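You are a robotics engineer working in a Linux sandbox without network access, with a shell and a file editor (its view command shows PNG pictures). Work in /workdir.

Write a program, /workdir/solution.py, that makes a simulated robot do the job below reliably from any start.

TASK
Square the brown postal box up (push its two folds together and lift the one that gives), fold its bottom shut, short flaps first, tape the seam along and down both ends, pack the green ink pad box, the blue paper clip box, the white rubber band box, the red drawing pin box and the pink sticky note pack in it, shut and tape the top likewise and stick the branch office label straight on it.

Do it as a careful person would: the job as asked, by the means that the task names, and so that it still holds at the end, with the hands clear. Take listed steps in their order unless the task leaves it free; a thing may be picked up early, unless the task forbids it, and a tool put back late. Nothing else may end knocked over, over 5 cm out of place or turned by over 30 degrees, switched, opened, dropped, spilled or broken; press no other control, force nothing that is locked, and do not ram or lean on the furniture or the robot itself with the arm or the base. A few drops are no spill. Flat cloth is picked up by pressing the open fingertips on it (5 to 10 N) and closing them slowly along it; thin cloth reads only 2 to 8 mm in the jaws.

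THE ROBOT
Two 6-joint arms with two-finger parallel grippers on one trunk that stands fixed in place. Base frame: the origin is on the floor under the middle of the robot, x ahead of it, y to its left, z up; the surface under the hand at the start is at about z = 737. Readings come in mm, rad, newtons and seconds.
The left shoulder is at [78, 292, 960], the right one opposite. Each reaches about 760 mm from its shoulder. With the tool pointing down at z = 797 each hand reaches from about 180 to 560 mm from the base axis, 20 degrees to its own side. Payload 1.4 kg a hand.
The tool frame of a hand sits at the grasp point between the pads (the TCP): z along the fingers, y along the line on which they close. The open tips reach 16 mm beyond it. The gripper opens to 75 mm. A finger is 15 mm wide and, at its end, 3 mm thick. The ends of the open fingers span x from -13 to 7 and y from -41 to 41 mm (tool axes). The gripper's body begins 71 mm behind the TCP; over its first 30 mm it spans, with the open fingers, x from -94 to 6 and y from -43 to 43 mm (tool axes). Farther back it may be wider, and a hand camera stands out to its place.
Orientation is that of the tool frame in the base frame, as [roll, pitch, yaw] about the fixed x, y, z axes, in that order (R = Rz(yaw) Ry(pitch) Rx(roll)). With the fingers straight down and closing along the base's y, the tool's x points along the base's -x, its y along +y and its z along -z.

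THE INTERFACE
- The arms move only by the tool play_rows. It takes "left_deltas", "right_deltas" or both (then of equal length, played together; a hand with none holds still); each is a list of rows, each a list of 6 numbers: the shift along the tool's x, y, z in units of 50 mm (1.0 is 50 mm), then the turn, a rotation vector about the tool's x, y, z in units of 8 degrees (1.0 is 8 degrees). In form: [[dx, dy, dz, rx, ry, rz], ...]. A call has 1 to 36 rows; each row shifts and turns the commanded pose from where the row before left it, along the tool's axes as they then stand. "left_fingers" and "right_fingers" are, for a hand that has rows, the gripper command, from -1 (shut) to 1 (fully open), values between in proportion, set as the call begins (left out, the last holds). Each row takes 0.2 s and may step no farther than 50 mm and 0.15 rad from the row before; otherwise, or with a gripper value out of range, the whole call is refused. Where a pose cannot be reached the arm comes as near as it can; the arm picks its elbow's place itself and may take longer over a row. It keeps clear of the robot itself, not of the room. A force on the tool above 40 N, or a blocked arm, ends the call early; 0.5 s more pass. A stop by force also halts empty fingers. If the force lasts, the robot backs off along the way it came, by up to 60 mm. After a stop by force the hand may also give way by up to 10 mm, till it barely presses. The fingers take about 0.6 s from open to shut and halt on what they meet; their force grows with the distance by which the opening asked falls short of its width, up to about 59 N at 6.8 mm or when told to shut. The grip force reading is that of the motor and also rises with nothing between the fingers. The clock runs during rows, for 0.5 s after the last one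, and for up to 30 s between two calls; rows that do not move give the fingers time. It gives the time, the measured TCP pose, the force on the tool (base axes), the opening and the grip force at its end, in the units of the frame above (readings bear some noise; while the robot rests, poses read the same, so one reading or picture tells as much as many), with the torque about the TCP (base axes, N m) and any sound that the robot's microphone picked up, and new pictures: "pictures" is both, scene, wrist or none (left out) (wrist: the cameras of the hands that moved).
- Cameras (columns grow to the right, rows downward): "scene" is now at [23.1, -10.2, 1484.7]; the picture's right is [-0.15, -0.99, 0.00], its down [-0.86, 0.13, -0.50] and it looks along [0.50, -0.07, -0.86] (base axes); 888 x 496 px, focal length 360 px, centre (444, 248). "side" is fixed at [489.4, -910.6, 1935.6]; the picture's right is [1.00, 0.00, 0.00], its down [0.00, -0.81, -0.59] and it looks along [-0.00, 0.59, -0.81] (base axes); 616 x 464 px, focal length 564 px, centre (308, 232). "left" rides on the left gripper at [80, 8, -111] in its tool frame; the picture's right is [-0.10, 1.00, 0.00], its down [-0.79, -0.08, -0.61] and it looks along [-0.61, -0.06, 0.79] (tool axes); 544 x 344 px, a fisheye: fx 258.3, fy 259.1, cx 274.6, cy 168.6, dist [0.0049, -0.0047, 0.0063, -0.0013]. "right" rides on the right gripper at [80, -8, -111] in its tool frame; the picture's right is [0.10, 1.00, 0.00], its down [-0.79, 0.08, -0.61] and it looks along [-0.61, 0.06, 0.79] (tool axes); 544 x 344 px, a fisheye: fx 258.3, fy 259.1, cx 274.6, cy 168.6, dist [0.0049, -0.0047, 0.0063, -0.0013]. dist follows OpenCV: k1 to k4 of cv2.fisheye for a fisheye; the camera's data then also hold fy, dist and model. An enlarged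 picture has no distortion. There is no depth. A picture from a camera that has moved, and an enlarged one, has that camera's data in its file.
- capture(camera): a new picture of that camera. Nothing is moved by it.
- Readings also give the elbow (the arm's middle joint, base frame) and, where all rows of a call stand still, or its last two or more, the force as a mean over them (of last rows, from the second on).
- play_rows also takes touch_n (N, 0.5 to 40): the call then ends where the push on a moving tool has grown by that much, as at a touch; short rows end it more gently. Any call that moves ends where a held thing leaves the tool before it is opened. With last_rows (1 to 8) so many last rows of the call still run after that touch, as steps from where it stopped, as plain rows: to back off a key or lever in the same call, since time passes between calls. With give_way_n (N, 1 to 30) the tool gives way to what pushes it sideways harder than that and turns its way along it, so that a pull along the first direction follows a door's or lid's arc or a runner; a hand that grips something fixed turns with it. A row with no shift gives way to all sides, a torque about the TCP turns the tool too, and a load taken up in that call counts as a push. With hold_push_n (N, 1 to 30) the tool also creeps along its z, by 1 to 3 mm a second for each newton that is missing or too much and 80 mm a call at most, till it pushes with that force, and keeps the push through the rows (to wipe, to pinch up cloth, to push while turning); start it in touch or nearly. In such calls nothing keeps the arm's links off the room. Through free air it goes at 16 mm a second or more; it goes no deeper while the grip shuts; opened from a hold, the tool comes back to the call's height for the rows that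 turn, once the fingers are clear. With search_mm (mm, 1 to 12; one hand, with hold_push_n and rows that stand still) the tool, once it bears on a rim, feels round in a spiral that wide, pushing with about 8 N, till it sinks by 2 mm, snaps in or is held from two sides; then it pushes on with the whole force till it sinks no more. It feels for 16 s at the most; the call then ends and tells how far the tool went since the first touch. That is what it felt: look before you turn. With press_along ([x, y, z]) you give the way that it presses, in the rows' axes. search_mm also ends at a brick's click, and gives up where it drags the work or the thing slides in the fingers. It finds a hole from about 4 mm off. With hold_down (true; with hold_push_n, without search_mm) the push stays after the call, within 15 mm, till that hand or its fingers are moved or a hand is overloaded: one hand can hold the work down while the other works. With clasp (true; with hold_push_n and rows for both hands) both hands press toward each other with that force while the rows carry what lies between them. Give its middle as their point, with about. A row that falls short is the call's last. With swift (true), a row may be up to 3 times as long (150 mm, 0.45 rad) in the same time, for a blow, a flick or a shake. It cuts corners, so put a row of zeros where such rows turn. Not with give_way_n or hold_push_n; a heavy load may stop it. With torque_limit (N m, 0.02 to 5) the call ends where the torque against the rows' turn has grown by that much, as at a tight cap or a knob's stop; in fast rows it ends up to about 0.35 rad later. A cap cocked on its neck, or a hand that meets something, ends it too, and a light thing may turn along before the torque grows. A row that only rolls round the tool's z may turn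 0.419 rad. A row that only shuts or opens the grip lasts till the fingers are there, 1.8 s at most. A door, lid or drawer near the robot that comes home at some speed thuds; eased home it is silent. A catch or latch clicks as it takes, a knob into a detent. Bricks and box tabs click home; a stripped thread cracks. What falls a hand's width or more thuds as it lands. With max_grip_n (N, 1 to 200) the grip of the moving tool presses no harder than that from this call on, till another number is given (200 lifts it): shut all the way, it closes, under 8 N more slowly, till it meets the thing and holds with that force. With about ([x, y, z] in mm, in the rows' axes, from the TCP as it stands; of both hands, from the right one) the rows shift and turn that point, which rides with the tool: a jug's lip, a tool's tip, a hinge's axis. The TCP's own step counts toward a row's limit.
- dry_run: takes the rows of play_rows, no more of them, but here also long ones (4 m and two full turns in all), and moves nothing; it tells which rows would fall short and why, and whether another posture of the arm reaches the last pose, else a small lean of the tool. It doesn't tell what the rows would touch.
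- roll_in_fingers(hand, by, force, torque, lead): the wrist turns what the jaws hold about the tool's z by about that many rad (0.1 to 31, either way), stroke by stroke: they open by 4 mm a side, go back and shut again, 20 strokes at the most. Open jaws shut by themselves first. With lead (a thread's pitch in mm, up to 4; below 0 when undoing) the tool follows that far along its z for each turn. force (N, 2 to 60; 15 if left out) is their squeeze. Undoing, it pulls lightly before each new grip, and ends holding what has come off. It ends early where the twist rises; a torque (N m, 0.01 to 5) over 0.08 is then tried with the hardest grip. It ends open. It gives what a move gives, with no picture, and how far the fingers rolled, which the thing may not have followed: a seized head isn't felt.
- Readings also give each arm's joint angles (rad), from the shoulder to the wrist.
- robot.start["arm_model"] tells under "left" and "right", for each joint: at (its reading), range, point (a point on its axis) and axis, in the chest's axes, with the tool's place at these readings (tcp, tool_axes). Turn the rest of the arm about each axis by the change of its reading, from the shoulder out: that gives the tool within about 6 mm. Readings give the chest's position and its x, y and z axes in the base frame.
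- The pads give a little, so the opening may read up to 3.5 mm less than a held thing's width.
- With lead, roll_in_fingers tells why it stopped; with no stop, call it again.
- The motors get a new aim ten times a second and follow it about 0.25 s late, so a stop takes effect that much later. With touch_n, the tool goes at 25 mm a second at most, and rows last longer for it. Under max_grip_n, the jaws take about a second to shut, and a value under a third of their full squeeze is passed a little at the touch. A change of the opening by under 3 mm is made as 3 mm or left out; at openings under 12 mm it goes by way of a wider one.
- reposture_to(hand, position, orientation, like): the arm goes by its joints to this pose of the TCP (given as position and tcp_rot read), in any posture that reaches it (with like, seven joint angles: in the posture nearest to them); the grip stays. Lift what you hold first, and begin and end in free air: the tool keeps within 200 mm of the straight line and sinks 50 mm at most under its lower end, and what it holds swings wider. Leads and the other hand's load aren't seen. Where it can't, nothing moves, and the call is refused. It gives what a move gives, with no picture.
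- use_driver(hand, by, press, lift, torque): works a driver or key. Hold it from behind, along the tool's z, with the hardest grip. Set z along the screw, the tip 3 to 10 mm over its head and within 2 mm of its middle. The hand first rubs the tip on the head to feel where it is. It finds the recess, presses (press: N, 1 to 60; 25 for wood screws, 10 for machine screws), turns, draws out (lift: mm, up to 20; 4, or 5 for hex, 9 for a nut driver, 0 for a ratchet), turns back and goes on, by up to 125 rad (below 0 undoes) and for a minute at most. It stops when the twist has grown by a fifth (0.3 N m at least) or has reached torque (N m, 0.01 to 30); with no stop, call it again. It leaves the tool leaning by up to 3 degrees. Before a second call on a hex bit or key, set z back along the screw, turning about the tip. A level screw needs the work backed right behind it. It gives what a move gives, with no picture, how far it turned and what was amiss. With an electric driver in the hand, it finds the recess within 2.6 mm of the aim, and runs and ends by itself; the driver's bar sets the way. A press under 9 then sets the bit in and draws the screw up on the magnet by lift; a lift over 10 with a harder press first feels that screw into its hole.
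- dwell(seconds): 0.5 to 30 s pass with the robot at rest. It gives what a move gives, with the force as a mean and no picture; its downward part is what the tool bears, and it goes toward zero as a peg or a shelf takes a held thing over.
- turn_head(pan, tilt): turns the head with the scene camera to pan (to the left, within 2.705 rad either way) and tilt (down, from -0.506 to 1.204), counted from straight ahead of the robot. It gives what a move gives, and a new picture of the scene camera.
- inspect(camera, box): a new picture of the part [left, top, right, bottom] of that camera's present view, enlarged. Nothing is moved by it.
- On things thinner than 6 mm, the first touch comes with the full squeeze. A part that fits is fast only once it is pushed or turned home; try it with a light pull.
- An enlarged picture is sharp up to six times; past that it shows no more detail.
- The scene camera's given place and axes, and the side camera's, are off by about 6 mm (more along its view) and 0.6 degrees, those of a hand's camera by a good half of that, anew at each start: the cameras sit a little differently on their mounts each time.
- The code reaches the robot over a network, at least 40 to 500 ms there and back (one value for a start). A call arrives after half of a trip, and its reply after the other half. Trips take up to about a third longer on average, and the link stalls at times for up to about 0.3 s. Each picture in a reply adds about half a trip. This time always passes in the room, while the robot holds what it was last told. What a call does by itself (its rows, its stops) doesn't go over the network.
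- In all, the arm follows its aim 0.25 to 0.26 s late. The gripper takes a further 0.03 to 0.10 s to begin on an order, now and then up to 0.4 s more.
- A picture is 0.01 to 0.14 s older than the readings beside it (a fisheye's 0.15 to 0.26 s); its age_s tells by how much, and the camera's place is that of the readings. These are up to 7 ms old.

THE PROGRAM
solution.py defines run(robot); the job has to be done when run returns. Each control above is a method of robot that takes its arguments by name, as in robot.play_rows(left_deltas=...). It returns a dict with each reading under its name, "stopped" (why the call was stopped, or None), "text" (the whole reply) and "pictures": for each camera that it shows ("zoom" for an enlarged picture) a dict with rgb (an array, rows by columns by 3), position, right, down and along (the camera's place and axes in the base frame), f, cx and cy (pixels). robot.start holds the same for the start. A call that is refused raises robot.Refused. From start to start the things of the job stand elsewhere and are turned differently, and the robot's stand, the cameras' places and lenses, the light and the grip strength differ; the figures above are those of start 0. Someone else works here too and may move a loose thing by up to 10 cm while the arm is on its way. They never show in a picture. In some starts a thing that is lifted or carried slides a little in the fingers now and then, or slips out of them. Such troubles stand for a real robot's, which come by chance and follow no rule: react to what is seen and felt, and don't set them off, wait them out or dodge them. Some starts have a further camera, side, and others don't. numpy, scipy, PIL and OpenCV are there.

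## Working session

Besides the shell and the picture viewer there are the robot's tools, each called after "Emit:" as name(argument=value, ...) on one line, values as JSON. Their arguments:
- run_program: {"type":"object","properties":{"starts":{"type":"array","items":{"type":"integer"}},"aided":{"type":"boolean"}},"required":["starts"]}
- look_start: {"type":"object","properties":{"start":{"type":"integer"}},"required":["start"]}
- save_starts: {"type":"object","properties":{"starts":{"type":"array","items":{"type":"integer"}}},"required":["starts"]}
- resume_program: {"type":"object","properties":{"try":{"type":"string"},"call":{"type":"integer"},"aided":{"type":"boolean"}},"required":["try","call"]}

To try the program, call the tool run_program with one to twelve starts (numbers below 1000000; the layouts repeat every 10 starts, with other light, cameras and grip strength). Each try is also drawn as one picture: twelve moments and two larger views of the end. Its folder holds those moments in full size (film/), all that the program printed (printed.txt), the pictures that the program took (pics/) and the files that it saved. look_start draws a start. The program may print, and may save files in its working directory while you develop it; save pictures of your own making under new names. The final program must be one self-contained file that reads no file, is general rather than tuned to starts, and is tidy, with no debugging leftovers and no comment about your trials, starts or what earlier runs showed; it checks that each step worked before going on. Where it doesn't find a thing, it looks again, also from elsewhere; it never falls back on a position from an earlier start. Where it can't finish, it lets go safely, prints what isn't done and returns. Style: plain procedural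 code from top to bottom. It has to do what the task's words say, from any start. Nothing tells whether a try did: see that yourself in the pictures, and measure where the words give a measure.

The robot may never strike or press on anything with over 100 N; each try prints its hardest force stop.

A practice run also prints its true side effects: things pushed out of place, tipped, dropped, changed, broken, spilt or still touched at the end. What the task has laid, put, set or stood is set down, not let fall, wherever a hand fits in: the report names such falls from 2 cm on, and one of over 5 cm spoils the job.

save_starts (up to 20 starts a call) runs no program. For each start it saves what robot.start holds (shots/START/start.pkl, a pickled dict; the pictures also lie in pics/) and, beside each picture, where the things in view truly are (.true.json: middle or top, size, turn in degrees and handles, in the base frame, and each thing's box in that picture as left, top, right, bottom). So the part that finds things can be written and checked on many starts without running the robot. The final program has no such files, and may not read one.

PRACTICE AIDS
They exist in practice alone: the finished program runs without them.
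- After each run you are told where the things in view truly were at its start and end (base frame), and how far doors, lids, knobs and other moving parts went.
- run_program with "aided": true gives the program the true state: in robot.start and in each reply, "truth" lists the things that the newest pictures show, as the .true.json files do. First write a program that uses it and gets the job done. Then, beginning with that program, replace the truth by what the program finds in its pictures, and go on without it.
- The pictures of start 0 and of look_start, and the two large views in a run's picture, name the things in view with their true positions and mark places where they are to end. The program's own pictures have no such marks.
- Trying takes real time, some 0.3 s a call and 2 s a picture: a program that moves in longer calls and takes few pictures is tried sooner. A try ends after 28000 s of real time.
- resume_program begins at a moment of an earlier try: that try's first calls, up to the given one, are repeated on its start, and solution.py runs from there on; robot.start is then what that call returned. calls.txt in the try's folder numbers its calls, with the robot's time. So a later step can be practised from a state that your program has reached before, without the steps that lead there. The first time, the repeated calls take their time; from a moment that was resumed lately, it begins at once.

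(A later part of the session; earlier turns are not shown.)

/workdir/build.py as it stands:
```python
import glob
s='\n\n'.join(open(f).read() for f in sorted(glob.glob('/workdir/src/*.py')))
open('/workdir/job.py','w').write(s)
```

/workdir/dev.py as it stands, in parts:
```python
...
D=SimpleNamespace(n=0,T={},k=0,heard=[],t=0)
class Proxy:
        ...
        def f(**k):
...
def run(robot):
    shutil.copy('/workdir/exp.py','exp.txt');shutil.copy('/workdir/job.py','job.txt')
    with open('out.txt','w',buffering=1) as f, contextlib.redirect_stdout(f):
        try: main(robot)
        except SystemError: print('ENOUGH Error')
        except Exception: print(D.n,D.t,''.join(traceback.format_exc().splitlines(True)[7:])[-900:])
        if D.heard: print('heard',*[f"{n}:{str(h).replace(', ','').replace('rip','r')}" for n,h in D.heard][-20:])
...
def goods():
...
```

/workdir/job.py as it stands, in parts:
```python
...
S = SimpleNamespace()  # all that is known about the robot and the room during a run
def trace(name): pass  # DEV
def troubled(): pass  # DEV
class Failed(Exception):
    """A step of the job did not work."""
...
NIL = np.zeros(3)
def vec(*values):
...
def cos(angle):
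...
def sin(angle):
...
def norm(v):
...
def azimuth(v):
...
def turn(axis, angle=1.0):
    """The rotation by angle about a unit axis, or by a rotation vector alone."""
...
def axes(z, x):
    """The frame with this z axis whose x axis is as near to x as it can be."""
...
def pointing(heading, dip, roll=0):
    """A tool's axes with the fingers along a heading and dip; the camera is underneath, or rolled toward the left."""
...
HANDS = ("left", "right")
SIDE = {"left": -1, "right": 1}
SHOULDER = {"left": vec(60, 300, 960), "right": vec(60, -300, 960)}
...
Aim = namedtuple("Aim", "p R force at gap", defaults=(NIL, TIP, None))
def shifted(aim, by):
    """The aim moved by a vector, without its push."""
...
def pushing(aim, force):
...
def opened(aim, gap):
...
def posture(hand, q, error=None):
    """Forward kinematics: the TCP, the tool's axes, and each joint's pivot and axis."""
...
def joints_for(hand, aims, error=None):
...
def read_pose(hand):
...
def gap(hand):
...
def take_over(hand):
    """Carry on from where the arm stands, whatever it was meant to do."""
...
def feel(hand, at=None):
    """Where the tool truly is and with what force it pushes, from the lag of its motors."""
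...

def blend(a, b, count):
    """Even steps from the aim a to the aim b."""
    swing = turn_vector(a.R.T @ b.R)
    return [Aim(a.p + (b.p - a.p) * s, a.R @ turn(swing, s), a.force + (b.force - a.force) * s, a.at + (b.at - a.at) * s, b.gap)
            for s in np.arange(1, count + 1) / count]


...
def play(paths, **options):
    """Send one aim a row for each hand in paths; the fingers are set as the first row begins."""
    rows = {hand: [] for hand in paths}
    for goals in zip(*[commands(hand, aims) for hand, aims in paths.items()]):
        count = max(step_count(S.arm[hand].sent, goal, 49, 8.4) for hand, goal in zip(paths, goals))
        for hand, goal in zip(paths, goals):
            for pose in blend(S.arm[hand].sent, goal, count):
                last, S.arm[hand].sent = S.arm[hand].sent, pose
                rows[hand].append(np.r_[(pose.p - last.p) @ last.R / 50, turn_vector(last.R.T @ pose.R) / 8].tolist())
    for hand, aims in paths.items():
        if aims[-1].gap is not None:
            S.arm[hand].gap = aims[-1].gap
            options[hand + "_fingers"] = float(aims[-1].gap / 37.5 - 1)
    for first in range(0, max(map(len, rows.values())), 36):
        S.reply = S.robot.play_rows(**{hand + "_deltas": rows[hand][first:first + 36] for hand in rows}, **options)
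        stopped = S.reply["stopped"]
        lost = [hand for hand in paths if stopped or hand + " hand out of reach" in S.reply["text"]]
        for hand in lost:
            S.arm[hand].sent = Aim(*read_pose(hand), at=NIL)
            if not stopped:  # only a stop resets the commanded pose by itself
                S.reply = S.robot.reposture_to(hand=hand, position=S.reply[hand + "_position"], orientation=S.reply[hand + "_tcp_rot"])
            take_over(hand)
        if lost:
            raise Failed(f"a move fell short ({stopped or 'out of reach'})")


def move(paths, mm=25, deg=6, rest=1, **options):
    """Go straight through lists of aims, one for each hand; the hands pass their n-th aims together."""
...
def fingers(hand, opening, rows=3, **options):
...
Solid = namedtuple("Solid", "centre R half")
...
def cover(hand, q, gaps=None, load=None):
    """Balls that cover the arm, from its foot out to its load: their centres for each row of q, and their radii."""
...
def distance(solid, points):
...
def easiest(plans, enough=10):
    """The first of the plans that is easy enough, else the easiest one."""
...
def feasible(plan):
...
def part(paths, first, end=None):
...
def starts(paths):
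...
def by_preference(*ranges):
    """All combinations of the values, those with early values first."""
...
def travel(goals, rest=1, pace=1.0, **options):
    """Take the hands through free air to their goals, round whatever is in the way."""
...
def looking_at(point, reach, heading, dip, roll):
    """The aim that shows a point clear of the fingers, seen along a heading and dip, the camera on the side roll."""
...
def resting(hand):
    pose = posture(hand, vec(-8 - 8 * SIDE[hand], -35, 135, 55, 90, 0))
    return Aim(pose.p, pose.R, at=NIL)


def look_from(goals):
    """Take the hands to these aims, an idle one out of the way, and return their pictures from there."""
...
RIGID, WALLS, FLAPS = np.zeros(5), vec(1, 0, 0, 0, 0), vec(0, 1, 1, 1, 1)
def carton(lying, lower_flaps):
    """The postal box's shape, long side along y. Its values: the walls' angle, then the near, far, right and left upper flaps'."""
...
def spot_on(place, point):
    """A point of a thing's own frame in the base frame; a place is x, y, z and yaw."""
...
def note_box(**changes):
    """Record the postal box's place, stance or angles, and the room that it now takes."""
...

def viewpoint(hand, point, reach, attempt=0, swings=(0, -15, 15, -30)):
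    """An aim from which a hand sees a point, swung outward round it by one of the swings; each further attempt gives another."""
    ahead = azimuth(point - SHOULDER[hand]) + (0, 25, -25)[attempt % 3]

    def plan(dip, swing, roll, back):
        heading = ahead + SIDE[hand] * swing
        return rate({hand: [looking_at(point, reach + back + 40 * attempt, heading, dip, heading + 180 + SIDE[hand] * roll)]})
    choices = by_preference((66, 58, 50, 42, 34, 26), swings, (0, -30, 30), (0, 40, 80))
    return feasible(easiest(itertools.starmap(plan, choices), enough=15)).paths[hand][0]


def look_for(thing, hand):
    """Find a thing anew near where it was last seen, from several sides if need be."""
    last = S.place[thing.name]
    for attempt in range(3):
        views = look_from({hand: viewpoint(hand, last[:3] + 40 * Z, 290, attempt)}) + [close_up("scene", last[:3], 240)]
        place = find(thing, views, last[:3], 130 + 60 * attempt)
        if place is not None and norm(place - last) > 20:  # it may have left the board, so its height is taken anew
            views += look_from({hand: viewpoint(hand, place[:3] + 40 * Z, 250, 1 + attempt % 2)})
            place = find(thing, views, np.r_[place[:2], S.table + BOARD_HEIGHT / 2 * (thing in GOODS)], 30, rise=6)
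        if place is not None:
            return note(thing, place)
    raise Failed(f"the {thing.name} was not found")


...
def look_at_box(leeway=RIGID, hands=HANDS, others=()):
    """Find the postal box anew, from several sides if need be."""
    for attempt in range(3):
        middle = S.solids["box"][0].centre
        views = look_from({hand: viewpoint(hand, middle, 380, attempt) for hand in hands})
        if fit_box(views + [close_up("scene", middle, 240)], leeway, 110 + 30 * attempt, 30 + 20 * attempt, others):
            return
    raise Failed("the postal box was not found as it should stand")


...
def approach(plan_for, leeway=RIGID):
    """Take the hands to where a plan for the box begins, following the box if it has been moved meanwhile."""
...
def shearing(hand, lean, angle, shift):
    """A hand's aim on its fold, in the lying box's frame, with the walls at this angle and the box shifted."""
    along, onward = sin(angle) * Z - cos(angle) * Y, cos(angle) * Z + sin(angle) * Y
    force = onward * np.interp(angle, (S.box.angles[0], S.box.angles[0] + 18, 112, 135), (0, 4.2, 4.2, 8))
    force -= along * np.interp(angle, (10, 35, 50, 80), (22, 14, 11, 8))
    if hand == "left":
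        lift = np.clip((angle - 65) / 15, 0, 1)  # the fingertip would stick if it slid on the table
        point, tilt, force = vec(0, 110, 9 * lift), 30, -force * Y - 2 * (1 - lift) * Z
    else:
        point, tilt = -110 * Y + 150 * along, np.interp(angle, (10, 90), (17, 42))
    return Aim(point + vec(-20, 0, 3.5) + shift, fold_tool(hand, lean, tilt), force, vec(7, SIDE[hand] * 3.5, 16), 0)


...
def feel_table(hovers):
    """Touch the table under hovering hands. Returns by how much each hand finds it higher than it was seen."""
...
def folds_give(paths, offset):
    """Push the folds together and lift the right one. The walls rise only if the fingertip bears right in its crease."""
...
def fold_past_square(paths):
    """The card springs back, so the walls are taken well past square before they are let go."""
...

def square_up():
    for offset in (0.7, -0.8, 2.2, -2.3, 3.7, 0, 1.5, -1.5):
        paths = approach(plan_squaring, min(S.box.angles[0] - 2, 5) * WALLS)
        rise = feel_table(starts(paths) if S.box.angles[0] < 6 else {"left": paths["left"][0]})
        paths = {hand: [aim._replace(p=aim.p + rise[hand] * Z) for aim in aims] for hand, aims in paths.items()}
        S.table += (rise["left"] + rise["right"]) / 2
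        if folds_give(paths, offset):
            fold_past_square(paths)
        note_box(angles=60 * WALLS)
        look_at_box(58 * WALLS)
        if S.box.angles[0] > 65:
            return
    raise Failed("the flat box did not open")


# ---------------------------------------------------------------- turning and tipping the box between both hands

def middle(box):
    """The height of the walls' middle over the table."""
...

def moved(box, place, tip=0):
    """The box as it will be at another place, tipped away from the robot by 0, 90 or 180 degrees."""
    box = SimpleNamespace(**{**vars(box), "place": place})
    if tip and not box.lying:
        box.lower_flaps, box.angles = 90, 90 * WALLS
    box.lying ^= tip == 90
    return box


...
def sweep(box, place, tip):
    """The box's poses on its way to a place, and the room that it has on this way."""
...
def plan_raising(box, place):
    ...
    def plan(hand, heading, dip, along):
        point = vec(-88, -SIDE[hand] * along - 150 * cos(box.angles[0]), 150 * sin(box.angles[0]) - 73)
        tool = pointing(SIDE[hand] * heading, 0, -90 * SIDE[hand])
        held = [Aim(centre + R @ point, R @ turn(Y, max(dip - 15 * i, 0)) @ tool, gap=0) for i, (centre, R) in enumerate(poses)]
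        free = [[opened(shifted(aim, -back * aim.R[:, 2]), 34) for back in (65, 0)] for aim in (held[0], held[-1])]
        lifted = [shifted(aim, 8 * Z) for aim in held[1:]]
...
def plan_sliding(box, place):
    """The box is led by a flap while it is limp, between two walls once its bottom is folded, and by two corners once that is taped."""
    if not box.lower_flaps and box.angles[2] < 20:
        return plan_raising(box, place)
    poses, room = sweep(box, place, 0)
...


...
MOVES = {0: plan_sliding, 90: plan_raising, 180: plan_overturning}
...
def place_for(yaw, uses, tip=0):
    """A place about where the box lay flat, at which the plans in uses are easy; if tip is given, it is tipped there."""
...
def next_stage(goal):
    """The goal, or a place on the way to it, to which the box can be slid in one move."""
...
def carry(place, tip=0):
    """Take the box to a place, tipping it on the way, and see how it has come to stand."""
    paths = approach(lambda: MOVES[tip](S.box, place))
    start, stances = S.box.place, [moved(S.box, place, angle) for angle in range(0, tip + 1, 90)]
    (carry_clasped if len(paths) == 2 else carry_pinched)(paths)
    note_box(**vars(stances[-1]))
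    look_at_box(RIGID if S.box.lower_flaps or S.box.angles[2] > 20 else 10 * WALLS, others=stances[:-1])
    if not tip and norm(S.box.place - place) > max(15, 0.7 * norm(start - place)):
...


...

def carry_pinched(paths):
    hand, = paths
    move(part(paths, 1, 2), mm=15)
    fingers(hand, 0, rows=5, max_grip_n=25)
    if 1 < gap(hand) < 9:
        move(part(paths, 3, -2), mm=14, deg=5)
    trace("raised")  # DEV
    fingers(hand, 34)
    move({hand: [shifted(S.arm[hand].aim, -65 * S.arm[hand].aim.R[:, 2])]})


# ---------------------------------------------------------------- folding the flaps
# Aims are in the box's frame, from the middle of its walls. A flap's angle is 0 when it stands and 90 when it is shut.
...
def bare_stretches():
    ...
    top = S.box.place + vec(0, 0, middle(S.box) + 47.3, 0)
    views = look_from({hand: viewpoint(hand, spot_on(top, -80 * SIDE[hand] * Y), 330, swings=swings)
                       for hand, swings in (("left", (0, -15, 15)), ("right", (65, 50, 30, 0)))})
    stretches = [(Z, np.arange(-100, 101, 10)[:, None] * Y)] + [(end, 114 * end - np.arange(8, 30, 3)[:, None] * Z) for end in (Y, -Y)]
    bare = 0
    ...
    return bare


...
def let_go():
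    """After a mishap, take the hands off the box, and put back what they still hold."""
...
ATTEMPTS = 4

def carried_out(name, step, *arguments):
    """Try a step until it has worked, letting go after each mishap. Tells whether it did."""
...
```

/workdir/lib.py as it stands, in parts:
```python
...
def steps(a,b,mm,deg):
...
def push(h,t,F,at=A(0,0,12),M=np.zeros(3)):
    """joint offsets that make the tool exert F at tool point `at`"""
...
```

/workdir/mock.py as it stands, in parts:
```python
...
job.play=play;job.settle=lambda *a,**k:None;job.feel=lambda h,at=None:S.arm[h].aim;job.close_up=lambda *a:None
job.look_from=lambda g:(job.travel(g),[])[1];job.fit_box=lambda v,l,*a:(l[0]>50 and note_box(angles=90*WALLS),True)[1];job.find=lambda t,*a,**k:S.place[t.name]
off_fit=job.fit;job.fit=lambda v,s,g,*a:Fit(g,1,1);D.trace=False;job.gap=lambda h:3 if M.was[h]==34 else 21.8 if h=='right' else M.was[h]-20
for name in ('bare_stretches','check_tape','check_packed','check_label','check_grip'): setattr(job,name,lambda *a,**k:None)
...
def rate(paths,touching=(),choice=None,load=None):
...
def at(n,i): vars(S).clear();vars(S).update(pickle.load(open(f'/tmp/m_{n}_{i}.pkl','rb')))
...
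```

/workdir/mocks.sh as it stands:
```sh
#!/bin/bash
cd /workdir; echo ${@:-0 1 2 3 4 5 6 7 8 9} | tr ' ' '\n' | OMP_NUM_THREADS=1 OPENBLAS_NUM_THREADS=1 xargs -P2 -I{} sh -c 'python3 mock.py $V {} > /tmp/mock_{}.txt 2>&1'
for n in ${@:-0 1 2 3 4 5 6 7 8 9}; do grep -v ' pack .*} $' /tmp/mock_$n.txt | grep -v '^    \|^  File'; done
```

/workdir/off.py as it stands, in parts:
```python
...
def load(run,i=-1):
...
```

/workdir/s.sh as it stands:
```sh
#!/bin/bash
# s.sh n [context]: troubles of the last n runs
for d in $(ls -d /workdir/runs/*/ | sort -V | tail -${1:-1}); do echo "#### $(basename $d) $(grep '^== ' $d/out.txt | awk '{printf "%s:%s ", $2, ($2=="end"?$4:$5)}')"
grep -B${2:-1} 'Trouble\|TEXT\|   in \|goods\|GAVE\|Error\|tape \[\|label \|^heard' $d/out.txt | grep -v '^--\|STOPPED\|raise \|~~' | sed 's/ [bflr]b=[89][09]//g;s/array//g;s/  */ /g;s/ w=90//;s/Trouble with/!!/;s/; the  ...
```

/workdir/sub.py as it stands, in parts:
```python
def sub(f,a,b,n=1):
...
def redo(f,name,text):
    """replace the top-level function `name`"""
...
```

```bash
cd /workdir && python3 - <<'E'
from sub import *
sub('62','''        free = [[opened(shifted(aim, -back * aim.R[:, 2]), 34) for back in (65, 0)] for aim in (held[0], held[-1])]''',
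'''        free = [[opened(shifted(held[end], -back * poses[end][1][:, 0]), 34) for back in (62, 0)] for end in (0, -1)]''')
redo('62','carry_pinched','''
def carry_pinched(paths):
    hand, = paths
    move(part(paths, 1, 2), mm=15)
    fingers(hand, 0, rows=5, max_grip_n=25)
    gripped = 1 < gap(hand) < 9
    if gripped:
        move(part(paths, 3, -2), mm=14, deg=5)
    trace("raised")  # DEV
    fingers(hand, 34)
    move({hand: [paths[hand][-1 if gripped else 0]]})
''')
sub('20','''        lost = [hand for hand in paths if stopped or hand + " hand out of reach" in S.reply["text"]]
        for hand in lost:
            S.arm[hand].sent = Aim(*read_pose(hand), at=NIL)
            if not stopped:  # only a stop resets the commanded pose by itself
                S.reply = S.robot.reposture_to(hand=hand, position=S.reply[hand + "_position"], orientation=S.reply[hand + "_tcp_rot"])
            take_over(hand)
        if lost:
            raise Failed(f"a move fell short ({stopped or 'out of reach'})")
''','''        lost = [hand for hand in HANDS if stopped or hand + " hand out of reach" in S.reply["text"] or gone_slack(hand)]
        for hand in lost:
            S.arm[hand].sent = Aim(*read_pose(hand), at=NIL)
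            if not (stopped and hand in paths):  # a stop resets the commanded pose by itself
                S.reply = S.robot.reposture_to(hand=hand, position=S.reply[hand + "_position"], orientation=S.reply[hand + "_tcp_rot"])
            take_over(hand)
        if lost:
            raise Failed(stopped or "an arm did not follow")
''')
sub('20','''def blend(a, b, count):''','''def gone_slack(hand):
    """Whether the motors bear next to nothing although they have been told to push."""
    borne = norm(vec(*S.reply[hand + "_force"]))
    return borne < 6 and norm(feel(hand).force) > borne + 10


def blend(a, b, count):''')
redo('55','viewpoint','''
def look_at(points, reach, attempt=0, swings=None):
    """Pictures of a point for each hand in points, swung outward round it by one of its swings; further attempts give others."""
    aims = {hand: [resting(hand)] for hand in HANDS if hand not in points}

    def plan(hand, dip, swing, roll, back):
        heading = azimuth(points[hand] - SHOULDER[hand]) + (0, 25, -25)[attempt % 3] + SIDE[hand] * swing
        return rate({**aims, hand: [looking_at(points[hand], reach + back + 40 * attempt, heading, dip, heading + 180 + SIDE[hand] * roll)]})
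    for hand in points:
        choices = by_preference((66, 58, 50, 42, 34, 26), (swings or {}).get(hand, (0, -15, 15, -30, 30)), (0, -30, 30), (0, 40, 80))
        aims = feasible(easiest((plan(hand, *choice) for choice in choices), enough=15)).paths
    return look_from({hand: aims[hand][0] for hand in points})
''')
sub('55','look_from({hand: viewpoint(hand, last[:3] + 40 * Z, 290, attempt)})','look_at({hand: last[:3] + 40 * Z}, 290, attempt)')
sub('55','look_from({hand: viewpoint(hand, place[:3] + 40 * Z, 250, 1 + attempt % 2)})','look_at({hand: place[:3] + 40 * Z}, 250, 1 + attempt % 2)')
sub('55','look_from({hand: viewpoint(hand, middle, 380, attempt) for hand in hands})','look_at({hand: middle for hand in hands}, 380, attempt)')
sub('70','''look_from({hand: viewpoint(hand, spot_on(top, -80 * SIDE[hand] * Y), 330, swings=swings)
                       for hand, swings in (("left", (0, -15, 15)), ("right", (65, 50, 30, 0)))})''','''look_at({hand: spot_on(top, -80 * SIDE[hand] * Y) for hand in HANDS}, 330, swings={"right": (65, 50, 30, 0)})''')
sub('60','(22, 14, 11, 8)','(18, 14, 11, 8)')
redo('60','square_up','''
def square_up():
    for offset, vigour in ((0.7, 1), (-0.8, 1.1), (2.2, 1.1), (0.7, 1.25), (-2.3, 1.2), (3.7, 1.2), (0, 1.3), (1.5, 1.3)):
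        paths = approach(plan_squaring, min(S.box.angles[0] - 2, 5) * WALLS)
        rise = feel_table(starts(paths) if S.box.angles[0] < 6 else {"left": paths["left"][0]})
        paths = {hand: [pushing(shifted(aim, rise[hand] * Z), vigour * aim.force) for aim in aims] for hand, aims in paths.items()}
        S.table += (rise["left"] + rise["right"]) / 2
        try:
            if folds_give(paths, offset):
                fold_past_square(paths)
        except Failed as mishap:
            recover("pushing the folds together", mishap)
        note_box(angles=60 * WALLS)
        look_at_box(58 * WALLS)
        if S.box.angles[0] > 65:
            return
    raise Failed("the flat box did not open")
''')
redo('90','carried_out','''
def recover(name, mishap):
    """Tell of a mishap and get the hands clear."""
    print(f"Trouble with {name}: {mishap}.")
    troubled()  # DEV
    for _ in range(3):
        try:
            return let_go()
        except (Failed, S.robot.Refused) as further:
            print(f"Trouble with letting go: {further}.")


def carried_out(name, step, *arguments):
    """Try a step until it has worked. Tells whether it did."""
    for _ in range(ATTEMPTS):
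        try:
            step(*arguments)
            return True
        except (Failed, S.robot.Refused) as mishap:
            recover(name, mishap)
    return False
''')
sub('62','paths = approach(lambda: MOVES[tip](S.box, place))','paths = approach(lambda: MOVES[tip](S.box, place), 12 * WALLS * limp(S.box))')
sub('62','look_at_box(RIGID if S.box.lower_flaps or S.box.angles[2] > 20 else 10 * WALLS, others=stances[:-1])','look_at_box(12 * WALLS * limp(S.box), others=stances[:-1])')
sub('62','''    if not box.lower_flaps and box.angles[2] < 20:
        return plan_raising''','''    if limp(box):
        return plan_raising''')
sub('62','''def moved(box, place, tip=0):''','''def limp(box):
    """Whether the box is still a mere tube, which shears."""
    return not box.lower_flaps and box.angles[2] < 20


def moved(box, place, tip=0):''')
sub('/workdir/mock.py',"job.look_from=lambda g:(job.travel(g),[])[1]","job.look_from=lambda g:(job.travel({**{h:resting(h) for h in HANDS if not S.arm[h].load},**g}),[])[1]")
E
python3 build.py; cat > t1.py <<'E'
from mock import *
def room_to_card(box,hand,aims):
    quads=spot_on(box.place,carton(box.lying,box.lower_flaps)(box.angles[None])[0])
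    slabs=[Solid(q.mean(0),axes(np.cross(q[1]-q[0],q[3]-q[0]),q[1]-q[0]),vec(norm(q[1]-q[0]),norm(q[3]-q[0]),4)/2) for q in quads]
    c,r=cover(hand,joints_for(hand,aims)[0],[a.gap for a in aims]);return int(min((distance(s,c)-r)[:,14:].min() for s in slabs))
at(6,2)
for sh in(70,95):
  S.box.angles=sh*WALLS;box=S.box;(centre,R)=sweep(box,box.place,90)[0][0]
  for hand in HANDS:
    o=[]
    for along in(0,40):
      for heading in(10,25,40,52):
        point = vec(-88, -SIDE[hand] * along - 150 * cos(sh), 150 * sin(sh) - 73);tool = pointing(SIDE[hand] * heading, 0, -90 * SIDE[hand])
        o.append([room_to_card(box,hand,[Aim(centre+R@(point-b*X),R@turn(Y,dip)@tool,gap=34) for b in(62,30,0)]) for dip in(0,10,20)])
    print(sh,hand,o)
E
python3 t1.py; ./mocks.sh 0 5 7 | grep -v lself
```

```text
70 left [[9, 6, 0], [9, 5, 0], [9, 5, 0], [9, 4, 0], [9, 6, 0], [9, 5, 0], [9, 5, 0], [9, 4, 0]]
70 right [[9, 6, 0], [9, 5, 0], [9, 5, 0], [9, 4, 0], [9, 6, 0], [9, 5, 0], [9, 5, 0], [8, 4, 0]]
95 left [[9, 6, 0], [9, 5, 0], [9, 5, 0], [9, 4, 0], [9, 6, 0], [9, 5, 0], [9, 5, 0], [9, 4, 0]]
95 right [[9, 6, 0], [9, 5, 0], [9, 5, 0], [9, 4, 0], [9, 6, 0], [9, 5, 0], [9, 5, 0], [9, 4, 0]]
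L 0 [417. -60. 736.  -9.]
  1 square_up [ -2 -15   0] 0s {'r:tape g': -11} 4r:tap@1
  2 stand_up [-64  57  16] 3s {'rself': -2} 
  10 pack_next [-19   8  13] 2s {'rself': -2} -2r:self@0
  11 pack_next [-19   8  13] 2s {'rself': -2} -2r:self@0
  12 pack_next [-19   8  13] 2s {'rself': -2} -2r:self@0
  13 pack_next [-19   8  13] 1s {'rself': -2} -2r:self@0
  14 pack_next [-19   8  13] 1s {'rself': -2} -2r:self@0
  sim 714s calls 265 cpu 40s
L 5 [402.  53. 732.   7.]
  1 square_up [  2 -15   0] 0s {'r:tape g': -7} 
  6 turn_for_taping [ 42 -61  38] 12s  1r:rob@4
  9 set_for_packing [ 19 -82  13] 0s  3lreach@2
  10 pack_next [ 19 -82  13] 2s {'rself': -2} -2r:self@0 3lreach@2
  11 pack_next [ 19 -82  13] 2s {'rself': -2} -2r:self@0 3lreach@2
  12 pack_next [ 19 -82  13] 1s {'rself': -2} -2r:self@0 3lreach@2
  13 pack_next [ 19 -82  13] 1s {'rself': -2} -2r:self@0 3lreach@2
  14 pack_next [ 19 -82  13] 1s {'rself': -2} -2r:self@0
  15 crease_short_flap [ 4 11 -2] 1s {'r:box': -6} 
  sim 742s calls 273 cpu 43s
L 7 [441. -59. 730. -15.]
  1 square_up [ -4 -14   0] 0s {'r:tape g': -7} 
  10 pack_next [-61  13   8] 2s {'rself': -2} -2r:self@0
  11 pack_next [-61  13   8] 1s {'rself': -2} -2r:self@0
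  12 pack_next [-61  13   8] 1s {'rself': -2} -2r:self@0
  13 pack_next [-61  13   8] 1s {'rself': -2} -2r:self@0
  14 pack_next [-61  13   8] 1s {'rself': -2} -2r:self@0
  sim 756s calls 281 cpu 39s
```

```bash
cd /workdir && python3 - <<'E'
from sub import *
sub('62','[:, 0]), 34)','[:, 0]), 44)');sub('62','fingers(hand, 34)','fingers(hand, 44)')
sub('/workdir/mock.py','M.was[h]==34','M.was[h]==44')
E
python3 build.py; cat > t1.py <<'E'
from mock import *
at(6,2)
for q in((-35,135,55),(-35,125,50),(-35,120,55),(-30,115,60),(-40,120,55),(-35,110,65)):
    p=posture('right',vec(-16,*q,90,0));print(q,p.p,p.R[:,2],repr(job.rate({'right':[Aim(p.p,p.R,at=NIL)]}).ease))
E
python3 t1.py; grep -n "^SURVEY" -A3 src/45*
```

```text
(-35, 135, 55) [ 234.9 -350.1  958.4] [ 0.4 -0.1 -0.9] -2r:self@0
(-35, 125, 50) [ 284.4 -364.8 1026.5] [ 0.6 -0.2 -0.8] 38rq4+@0
(-35, 120, 55) [ 278.2 -363.1 1047.5] [ 0.6 -0.2 -0.8] 33rq4+@0
(-30, 115, 60) [ 278.6 -363.2 1050.2] [ 0.6 -0.2 -0.8] 28rq4+@0
(-40, 120, 55) [ 270.1 -360.9 1065.2] [ 0.7 -0.2 -0.7] 33rq4+@0
(-35, 110, 65) [ 260.7 -358.3 1087.5] [ 0.6 -0.2 -0.8] 23rq4+@0
4:SURVEY = [(21, 33, 61, 76, 81, 3), (32, 36, 77, 79, 123, 56), (6, 29, 80, 71, 109, 94), (7, 13, 131, 0, 61, 103),
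5-          (-24, 14, 135, 17, 26, 83), (12, -48, 150, 32, 83, 80), (-10, 13, 88, 69, 98, 14), (27, 29, 92, 45, 66, -60),
6-          (15, 0, 131, 13, 63, -103), (60, 2, 153, 8, 150, -103), (45, 20, 127, 43, 142, -80), (5, 16, 85, 71, 88, -30)]
7-WORK_AREA = vec(480, 0, 750)
```

```bash
cd /workdir && python3 - <<'E'
from sub import *
sub('40','-35, 135, 55, 90, 0)','-35, 125, 50, 90, 0)')
sub('/workdir/dev.py',"splitlines(True)[7:])[-900:]","splitlines(True)[7:])[-400:]")
E
python3 build.py; cat > full.py <<'E'
from dev import *
def setup(steps):
    D.patience=2;f=steps[15]
    def crease_top(): goods();f[1](*f[2:])
    steps[15]=(f[0],crease_top)
    return steps[:21]
E
cp full.py exp.py
```

```text
(no output)
```

Emit:
run_program(starts=[6,0,3], aided=true)

```text
start 6: the program ran to its end; ended at 274 s after 109 calls; force stops 0; side effects: none; picture: runs/077_start6/film.png
truly, at the start (base frame, mm): brown postal box middle [453.0, 29.0, 744.0], turned -87.0 degrees; green ink pad box middle [482.0, 236.0, 761.0], turned 87.0 degrees; brown postal box inside top [413.0, 27.0, 820.0], turned -87.0 degrees; blue paper clip box middle [592.0, 231.0, 763.0], turned 87.0 degrees; white rubber band box middle [418.0, 329.0, 765.0], turned 87.0 degrees; red drawing pin box middle [600.0, 320.0, 764.0], turned 87.0 degrees; pink sticky note pack middle [512.0, 324.0, 766.0], turned 87.0 degrees; branch office label middle [492.0, -503.0, 817.0], turned -90.0 degrees; brown postal box back bottom flap middle [377.0, -125.0, 753.0], turned to 0.0 degrees (shut 90.0, open 0.0); brown postal box right bottom flap middle [383.0, -160.0, 746.0], turned to -0.0 degrees (shut 90.0, open 0.0); goods board middle [506.0, 280.0, 746.0], turned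 87.0 degrees; brown postal box front bottom flap middle [369.0, 25.0, 744.0], turned to 0.0 degrees (shut 90.0, open 0.0); brown postal box left bottom flap middle [371.0, 60.0, 750.0], turned to 0.0 degrees (shut 90.0, open 0.0); brown postal box back wall middle [461.0, -120.0, 753.0], turned to 178.0 degrees (shut 90.0, open 0.0); brown postal box right wall middle [463.0, -156.0, 746.0], turned to 2.0 degrees (shut 90.0, open 0.0); brown postal box left wall middle [451.0, 64.0, 750.0], turned to 2.0 degrees (shut 90.0, open 0.0)
truly, at the end (base frame, mm): brown postal box middle [327.0, -20.0, 863.0], turned -93.0 degrees; green ink pad box middle [482.0, 236.0, 761.0], turned 87.0 degrees; brown postal box inside top [404.0, -24.0, 903.0], turned -93.0 degrees; blue paper clip box middle [592.0, 231.0, 763.0], turned 87.0 degrees; white rubber band box middle [418.0, 329.0, 765.0], turned 87.0 degrees; red drawing pin box middle [600.0, 320.0, 764.0], turned 87.0 degrees; pink sticky note pack middle [512.0, 324.0, 766.0], turned 87.0 degrees; branch office label middle [492.0, -503.0, 817.0], turned -90.0 degrees; brown postal box right bottom flap middle [401.0, -114.0, 932.0], turned to 45.2 degrees (shut 90.0, open 0.0); brown postal box left bottom flap middle [406.0, 55.0, 931.0], turned to 46.9 degrees (shut 90.0, open 0.0); brown postal box back bottom flap middle [480.0, -38.0, 947.0], turned to -0.4 degrees (shut 90.0, open 0.0); brown postal box right wall middle [398.0, -141.0, 863.0], turned to 86.0 degrees (shut 90.0, open 0.0); brown postal box left wall middle [409.0, 83.0, 863.0], turned to 86.0 degrees (shut 90.0, open 0.0); brown postal box back wall middle [480.0, -38.0, 863.0], turned to 94.0 degrees (shut 90.0, open 0.0); brown postal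 box front bottom flap middle [326.0, -20.0, 947.0], turned to -1.3 degrees (shut 90.0, open 0.0); red tape gun middle [447.0, -336.0, 771.0], turned 2.0 degrees
truly, parts that move: brown postal box back bottom flap turns from 90 (shut) to 0 (open) degrees: 0 at the start, -13.3 to 1.5 on the way, -0.4 at the end; brown postal box right bottom flap turns from 90 (shut) to 0 (open) degrees: -0 at the start, -0 to 87.9 on the way, 45.2 at the end; brown postal box front bottom flap turns from 90 (shut) to 0 (open) degrees: 0 at the start, -1.3 to 0.1 on the way, -1.3 at the end; brown postal box left bottom flap turns from 90 (shut) to 0 (open) degrees: 0 at the start, 0 to 90.9 on the way, 46.9 at the end; brown postal box back wall turns from 90 (shut) to 0 (open) degrees: 178 at the start, 45 to 178 on the way, 94 at the end; brown postal box right wall turns from 90 (shut) to 0 (open) degrees: 2 at the start, 2 to 135 on the way, 86 at the end; brown postal box left wall turns from 90 (shut) to 0 (open) degrees: 2 at the start, 2 to 135 on the way, 86 at the end; brown postal box back top flap turns from 90 (shut) to 0 (open) degrees: 0 at the start, 0 to 0 on the way, 0 at the end

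start 0: the program ran to its end; ended at 347 s after 136 calls; force stops 0; side effects: none; picture: runs/077_start0/film.png
truly, at the start (base frame, mm): green ink pad box middle [494.0, 313.0, 755.0], turned -99.0 degrees; brown postal box inside top [389.0, 20.0, 815.0], turned -99.0 degrees; blue paper clip box middle [385.0, 330.0, 757.0], turned -99.0 degrees; white rubber band box middle [547.0, 213.0, 759.0], turned -99.0 degrees; red drawing pin box middle [367.0, 242.0, 758.0], turned -99.0 degrees; pink sticky note pack middle [454.0, 228.0, 760.0], turned -99.0 degrees; branch office label middle [359.0, -502.0, 812.0], turned -75.0 degrees; brown postal box back bottom flap middle [323.0, -121.0, 747.0], turned to 0.0 degrees (shut 90.0, open 0.0); brown postal box front bottom flap middle [345.0, 27.0, 738.0], turned to 0.0 degrees (shut 90.0, open 0.0); brown postal box left bottom flap middle [355.0, 61.0, 745.0], turned to 0.0 degrees (shut 90.0, open 0.0); brown postal box back wall middle [405.0, -134.0, 747.0], turned to 178.0 degrees (shut 90.0, open 0.0); brown postal box left wall middle [434.0, 49.0, 745.0], turned to 2.0 degrees (shut 90.0, open 0.0); brown postal box back top flap middle [488.0, -147.0, 747.0], turned to 0.0 degrees (shut 90.0, open 0.0); brown postal box front top flap middle [511.0, 1.0, 738.0], turned to 0.0 degrees (shut 90.0, open 0.0); brown postal box left top flap middle [513.0, 37.0, 745.0], turned to 0.0 degrees (shut 90.0, open 0.0); goods board middle [465.0, 272.0, 740.0], turned -99.0 degrees
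truly, at the end (base frame, mm): brown postal box middle [293.0, -1.0, 858.0], turned -82.0 degrees; green ink pad box middle [494.0, 313.0, 755.0], turned -99.0 degrees; brown postal box inside top [369.0, 10.0, 898.0], turned -82.0 degrees; blue paper clip box middle [385.0, 330.0, 757.0], turned -99.0 degrees; white rubber band box middle [547.0, 213.0, 759.0], turned -99.0 degrees; red drawing pin box middle [367.0, 242.0, 758.0], turned -99.0 degrees; pink sticky note pack middle [454.0, 228.0, 760.0], turned -99.0 degrees; branch office label middle [359.0, -502.0, 812.0], turned -75.0 degrees; brown postal box back bottom flap middle [416.0, 22.0, 929.0], turned to 48.8 degrees (shut 90.0, open 0.0); brown postal box front bottom flap middle [323.0, 3.0, 927.0], turned to 52.8 degrees (shut 90.0, open 0.0); brown postal box back wall middle [444.0, 26.0, 858.0], turned to 87.9 degrees (shut 90.0, open 0.0); brown postal box left bottom flap middle [360.0, 86.0, 901.0], turned to 88.6 degrees (shut 90.0, open 0.0); brown postal box front top flap middle [294.0, -1.0, 774.0], turned to 1.3 degrees (shut 90.0, open 0.0); brown postal box left wall middle [353.0, 123.0, 858.0], turned to 92.1 degrees (shut 90.0, open 0.0); brown postal box right bottom flap middle [378.0, -61.0, 901.0], turned to 88.7 degrees (shut 90.0, open 0.0); brown postal box left top flap middle [353.0, 123.0, 778.0], turned to 0.0 degrees (shut 90.0, open 0.0)
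truly, parts that move: brown postal box back bottom flap turns from 90 (shut) to 0 (open) degrees: 0 at the start, -13.4 to 90.3 on the way, 48.8 at the end; brown postal box front bottom flap turns from 90 (shut) to 0 (open) degrees: 0 at the start, -0.8 to 90.3 on the way, 52.8 at the end; brown postal box left bottom flap turns from 90 (shut) to 0 (open) degrees: 0 at the start, 0 to 115.2 on the way, 88.6 at the end; brown postal box back wall turns from 90 (shut) to 0 (open) degrees: 178 at the start, 45 to 178 on the way, 87.9 at the end; brown postal box left wall turns from 90 (shut) to 0 (open) degrees: 2 at the start, 2 to 135 on the way, 92.1 at the end; brown postal box back top flap turns from 90 (shut) to 0 (open) degrees: 0 at the start, 0 to 1.5 on the way, 1.4 at the end; brown postal box front top flap turns from 90 (shut) to 0 (open) degrees: 0 at the start, 0 to 1.8 on the way, 1.3 at the end; brown postal box left top flap turns from 90 (shut) to 0 (open) degrees: 0 at the start, 0 to 0 on the way, 0 at the end

start 3: the program ran to its end; ended at 322 s after 115 calls; force stops 0; side effects: none; picture: runs/077_start3/film.png
truly, at the start (base frame, mm): green ink pad box middle [517.0, 435.0, 769.0], turned -92.0 degrees; brown postal box inside top [455.0, 153.0, 828.0], turned -102.0 degrees; blue paper clip box middle [407.0, 438.0, 771.0], turned -92.0 degrees; white rubber band box middle [582.0, 343.0, 773.0], turned -92.0 degrees; red drawing pin box middle [400.0, 348.0, 772.0], turned -92.0 degrees; pink sticky note pack middle [488.0, 345.0, 774.0], turned -92.0 degrees; branch office label middle [406.0, -366.0, 825.0], turned -100.0 degrees; brown postal box back bottom flap middle [381.0, 16.0, 761.0], turned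 to 0.0 degrees (shut 90.0, open 0.0); brown postal box right bottom flap middle [377.0, -19.0, 754.0], turned to -0.0 degrees (shut 90.0, open 0.0); brown postal box back wall middle [463.0, -2.0, 761.0], turned to 178.0 degrees (shut 90.0, open 0.0); brown postal box right wall middle [455.0, -36.0, 754.0], turned to 2.0 degrees (shut 90.0, open 0.0); brown postal box front bottom flap middle [412.0, 163.0, 752.0], turned to 0.0 degrees (shut 90.0, open 0.0); brown postal box left bottom flap middle [423.0, 196.0, 758.0], turned to 0.0 degrees (shut 90.0, open 0.0); brown postal box left wall middle [501.0, 179.0, 758.0], turned to 2.0 degrees (shut 90.0, open 0.0); brown postal box back top flap middle [545.0, -19.0, 761.0], turned to 0.0 degrees (shut 90.0, open 0.0); brown postal box right top flap middle [534.0, -52.0, 754.0], turned to -0.0 degrees (shut 90.0, open 0.0)
truly, at the end (base frame, mm): brown postal box middle [334.0, 56.0, 871.0], turned -90.0 degrees; green ink pad box middle [517.0, 435.0, 769.0], turned -92.0 degrees; brown postal box inside top [410.0, 55.0, 911.0], turned -90.0 degrees; blue paper clip box middle [407.0, 438.0, 771.0], turned -92.0 degrees; white rubber band box middle [582.0, 343.0, 773.0], turned -92.0 degrees; red drawing pin box middle [400.0, 348.0, 772.0], turned -92.0 degrees; pink sticky note pack middle [488.0, 345.0, 774.0], turned -92.0 degrees; branch office label middle [406.0, -366.0, 825.0], turned -100.0 degrees; brown postal box left bottom flap middle [410.0, 138.0, 942.0], turned to 40.8 degrees (shut 90.0, open 0.0); brown postal box front bottom flap middle [333.0, 56.0, 955.0], turned to -1.4 degrees (shut 90.0, open 0.0); brown postal box left wall middle [411.0, 163.0, 871.0], turned to 86.4 degrees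 (shut 90.0, open 0.0); brown postal box right bottom flap middle [411.0, -34.0, 941.0], turned to 44.2 degrees (shut 90.0, open 0.0); brown postal box back bottom flap middle [487.0, 46.0, 955.0], turned to 0.1 degrees (shut 90.0, open 0.0); brown postal box right wall middle [409.0, -61.0, 871.0], turned to 86.4 degrees (shut 90.0, open 0.0); brown postal box left top flap middle [411.0, 163.0, 791.0], turned to -0.0 degrees (shut 90.0, open 0.0); brown postal box back wall middle [487.0, 46.0, 871.0], turned to 93.6 degrees (shut 90.0, open 0.0)
truly, parts that move: brown postal box back bottom flap turns from 90 (shut) to 0 (open) degrees: 0 at the start, -6.5 to 1.3 on the way, 0.1 at the end; brown postal box right bottom flap turns from 90 (shut) to 0 (open) degrees: -0 at the start, -0 to 83.8 on the way, 44.2 at the end; brown postal box back wall turns from 90 (shut) to 0 (open) degrees: 178 at the start, 45 to 178 on the way, 93.6 at the end; brown postal box right wall turns from 90 (shut) to 0 (open) degrees: 2 at the start, 2 to 135 on the way, 86.4 at the end; brown postal box front bottom flap turns from 90 (shut) to 0 (open) degrees: 0 at the start, -1.5 to 0.1 on the way, -1.4 at the end; brown postal box left bottom flap turns from 90 (shut) to 0 (open) degrees: 0 at the start, 0 to 76.7 on the way, 40.8 at the end; brown postal box left wall turns from 90 (shut) to 0 (open) degrees: 2 at the start, 2 to 135 on the way, 86.4 at the end; brown postal box back top flap turns from 90 (shut) to 0 (open) degrees: 0 at the start, 0 to 0 on the way, -0 at the end
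```

```bash
cd /workdir && ./s.sh 3 2; grep -h 'offset\|height' runs/077*/out.txt
```

```text
#### 077_start0 0:0 1:14 2:39 3:51 4:69 5:86 6:113 
== 6 turn_for_taping call 113 t 295.8
 box [372 16 8 92 52 49 90 90] moved [0 0 0] q 0.33 116 true [-3.5 -5.6 0.1] yaw-0.3 w=92 bb=48 fb=52 lb=88 rb=88
117 TEXT ["right hand out of reach, approached as far as the arm can: row 20 (row 20: the arm would meet the robot's body; short by 8.0 mm and 0.087 rad)"]
!! turning the box for taping its bottom: an arm did not follow.
119 in turn_for_taping bring_box carry approach look_from travel play
120 trouble [-3.7 -5.6 0.1] yaw-0.3 w=92 bb=48 fb=52 lb=88 rb=88 |
 box [371 16 8 92 52 49 90 90] moved [-1 0 0] q 0.32 124 true [-3.1 -5.8 0.1] yaw-0.3 w=92 bb=48 fb=52 lb=88 rb=88
125 TEXT ["right hand out of reach, approached as far as the arm can: row 21 (row 21: the arm would meet the robot's body; short by 7.0 mm and 0.087 rad)"]
!! turning the box for taping its bottom: an arm did not follow.
127 in turn_for_taping bring_box carry approach look_from travel play
128 trouble [-3.2 -5.8 0.1] yaw-0.4 w=92 bb=48 fb=52 lb=88 rb=88 |
 box [371 16 8 92 52 49 90 90] moved [0 0 0] q 0.32 132 true [-3.2 -6. 0.1] yaw-0.3 w=92 bb=48 fb=52 lb=88 rb=88
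133 TEXT ["right hand out of reach, approached as far as the arm can: row 21 (row 21: the arm would meet the robot's body; short by 7.0 mm and 0.087 rad)"]
!! turning the box for taping its bottom: an arm did not follow.
135 in turn_for_taping bring_box carry approach look_from travel play
136 trouble [-3.3 -6. 0.1] yaw-0.4 w=92 bb=48 fb=52 lb=88 rb=88 |
ENOUGH Error
#### 077_start3 0:0 1:14 2:39 3:51 4:69 
81 push [-3.6 4. 1.7] yaw+1.6 w=88 lb=51 rb=44 | l[ 0 -10 12]F[-1 -5 -7] r[-1 3 -2]F[0 3 2]
83 push [-5.7 4.7 1.6] yaw+2.3 w=88 lb=76 rb=44 | l[ 0 -10 21]F[ 1 -3 -12] r[-2 3 -1]F[0 0 1]
!! creasing the left bottom flap: a short flap did not fold.
86 in crease_short_flap
 gap 2.8
97 push [-6.7 15.7 9.3] yaw+2.2 TILT2 w=87 lb=40 rb=44 | l[-10 -21 8]F[ 1 -1 0] r[-3 11 4]F[0 3 1]
!! creasing the left bottom flap: a short flap did not fold.
100 in crease_short_flap
 gap 2.8
111 push [-15.4 23.4 7.8] yaw+3.2 TILT3 w=86 lb=40 rb=44 | l[ -8 -18 8]F[ 0 -1 0] r[-9 14 4]F[0 1 2]
!! creasing the left bottom flap: a short flap did not fold.
114 in crease_short_flap
115 trouble [-16.4 26.4 1.6] yaw+2.7 w=86 lb=40 rb=44 |
ENOUGH Error
#### 077_start6 0:0 1:14 2:40 3:52 4:70 5:87 
== 5 fold_flaps call 87 t 219.3
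 box [401 -30 -3 86 1 0 46 47] moved [1 2 2] q 0.34 89 true [2.9 6.1 2.7] yaw-0.0 w=86 lb=46 rb=45
!! folding the bottom shut: an arm did not follow.
92 in fold_flaps approach look_from travel play
93 trouble [3. 6. 2.7] yaw-0.0 w=86 lb=46 rb=45 |
 box [401 -30 -3 86 1 0 46 47] moved [0 0 0] q 0.33 97 true [3. 6. 2.7] yaw-0.1 w=86 lb=46 rb=45
!! folding the bottom shut: an arm did not follow.
100 in fold_flaps approach look_from travel play
101 trouble [3. 5.9 2.7] yaw-0.1 w=86 lb=46 rb=45 |
 box [400 -30 -3 86 1 -1 45 47] moved [0 0 0] q 0.33 105 true [3.3 6. 2.7] yaw-0.1 w=86 lb=46 rb=45
!! folding the bottom shut: an arm did not follow.
108 in fold_flaps approach look_from travel play
109 trouble [3.3 6. 2.7] yaw-0.1 w=86 lb=46 rb=45 |
ENOUGH Error
   offset 0.7 span 365.9 [-3.8  9.9  2.7] [-0.5  5.3  0.4]
   height 93.7 diagonal 349.9 span 347.9 [ 1.8 10.9  8.9] [ 1.6 12.  -4.7]
   offset 0.7 span 366.5 [-2.4  7.3 -0.4] [0.6 3.2 0.2]
   height 114.4 diagonal 337.1 span 337.3 [ 9.8 27.9 28.2] [ 2.4 10.4 -6.2]
   offset 0.7 span 364.4 [-3.  12.6  3.1] [-0.7  7.1  0.9]
   height 92.6 diagonal 350.4 span 347.7 [-2.  10.1  6.9] [-0.6 12.5 -4.9]
```

```bash
cd /workdir && cat > t1.py <<'E'
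from mock import *
d,s,i=pickle.load(open(glob.glob('runs/077_start0/state_06*')[0],'rb'));vars(S).update(s)
g=place_for(azimuth(S.home)+55,(plan_taping,));st=next_stage(g.choice);P=plan_sliding(S.box,st);print(S.box.place,g.choice,st,P.ease)
for h in HANDS:
    a=P.paths[h];q=joints_for(h,a)[0];c,r=cover(h,q,[0]);print(h,a[0].p,a[0].R[:,2].round(2),a[0].R[:,0].round(2),q[0]);
    for so in S.solids['robot']: D_=distance(so,c[0,4:])-r[4:];print('  ',D_.min(),D_.argmin()+4,c[0,D_.argmin()+4])
E
python3 t1.py; grep 'push\|gap' runs/077_start3/out.txt | head -10 | sed 's/  */ /g'; sed -n '/== 5/,/== 6/p' runs/077_start0/out.txt | sed 's/  */ /g'; ls runs/077_start0/film
```

```text
[372.   16.  736.6   8.5] [442.7   5.9 736.4  69.2] [442.7   5.9 736.4  69.2] 8rq3+@4
left [469.1  40.1 879.6] [-0.2 -0.7 -0.7] [-1.   0.   0.2] [15.5 60.7 50.5 66.5 42.8 19.2]
   186.6691685073335 4 [ 192.9  265.6 1028.3]
   210.67424619736198 4 [ 192.9  265.6 1028.3]
right [263.8  -0.1 874.2] [ 0.9  0.1 -0.3] [-0.3  0.5 -0.8] [ 78.8  11.7 149.8 -28.8 154.1  69.5]
   14.210197945876303 22 [101.9  22.5 833.2]
   17.007261026574284 12 [ 98.6 -71.1 981. ]
 gap 2.8
60 push [-4. 5.9 1.6] yaw-0.1 w=92 rb=22 | l[-3 -1 -5]F[-1 -5 2] r[-3 7 1]F[0 3 0]
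62 push [-3.4 5. 1.6] yaw-0.6 w=91 rb=38 | l[-3 -1 -5]F[-1 -5 3] r[-1 5 5]F[ 1 6 -4]
64 push [-3.3 3.8 1.6] yaw-1.1 w=89 rb=57 | l[-3 -2 -5]F[-1 -3 3] r[3 5 7]F[ 1 5 -6]
66 push [-4.9 2.5 1.6] yaw-1.6 w=87 rb=83 | l[-3 -3 -4]F[0 1 3] r[ 9 3 16]F[ 0 4 -11]
 gap 2.8
77 push [-4. 1.5 1.9] yaw+0.6 w=87 lb=23 rb=44 | l[ -6 -13 5]F[-1 -4 -1] r[-2 2 -2]F[1 5 2]
79 push [-3.9 2.9 1.6] yaw+0.9 w=86 lb=34 rb=44 | l[-5 -8 10]F[-1 -7 -6] r[-1 3 -2]F[0 4 2]
81 push [-3.6 4. 1.7] yaw+1.6 w=88 lb=51 rb=44 | l[ 0 -10 12]F[-1 -5 -7] r[-1 3 -2]F[0 3 2]
83 push [-5.7 4.7 1.6] yaw+2.3 w=88 lb=76 rb=44 | l[ 0 -10 21]F[ 1 -3 -12] r[-2 3 -1]F[0 0 1]
== 5 fold_flaps call 86 t 227.5
 box [374 22 7 86 2 -1 45 44] moved [-1 4 2] q 0.30 88 true [-3.9 1.8 0.1] yaw-0.2 w=86 lb=44 rb=45
 box [373 22 7 86 2 -1 45 44] moved [-1 0 0] q 0.28 90 true [-3.3 1.6 -0. ] yaw-0.3 w=86 lb=44 rb=45
92 short [-3.7 -1.3 -0. ] yaw-0.5 w=87 lb=114 rb=114 | l[ -9 2 -11]F[ 1 0 -4] r[ -8 -4 -15]F[ 1 0 -4]
97 rolled [ 4.4 -0.7 -0.4] yaw-1.2 w=87 bb=60 lb=89 rb=88 | l[7 4 8]F[ 0 0 -8] r[ 7 -4 9]F[ 1 1 -9]
101 out [-5. 1. -0.] yaw+0.3 w=87 bb=59 lb=86 rb=88 | l[0 3 0]F[ 0 -1 -4]
105 near [ -8.3 -12.2 0.1] yaw-0.1 w=92 bb=59 fb=90 lb=90 rb=90 | l[-3 1 0]F[ 3 -2 -5] r[1 1 3]F[ -1 -1 -13]
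107 left out [ -8.4 -12.2 0.1] yaw-0.0 w=92 bb=31 fb=90 lb=90 rb=90 | r[0 1 2]F[ -1 -1 -13]
110 far [ -9.3 -12. 0.1] yaw-0.1 w=92 bb=90 fb=90 lb=90 rb=90 | l[-3 -6 -2]F[ -1 2 -14] r[ 4 -1 2]F[ -2 -1 -13]
112 free [ -6.6 -11.5 0.1] yaw+0.8 w=92 bb=48 fb=52 lb=88 rb=88 |
 box [372 16 8 92 52 49 90 90] moved [-2 -6 1] q 0.30 114 true [-3.8 -5.7 0.1] yaw-0.4 w=92 bb=48 fb=52 lb=88 rb=88
== 6 turn_for_taping call 113 t 295.8
00_0s.png
01_21s.png
02_39s.png
03_86s.png
04_104s.png
05_124s.png
06_150s.png
07_183s.png
08_221s.png
09_270s.png
10_308s.png
11_347s.png
```

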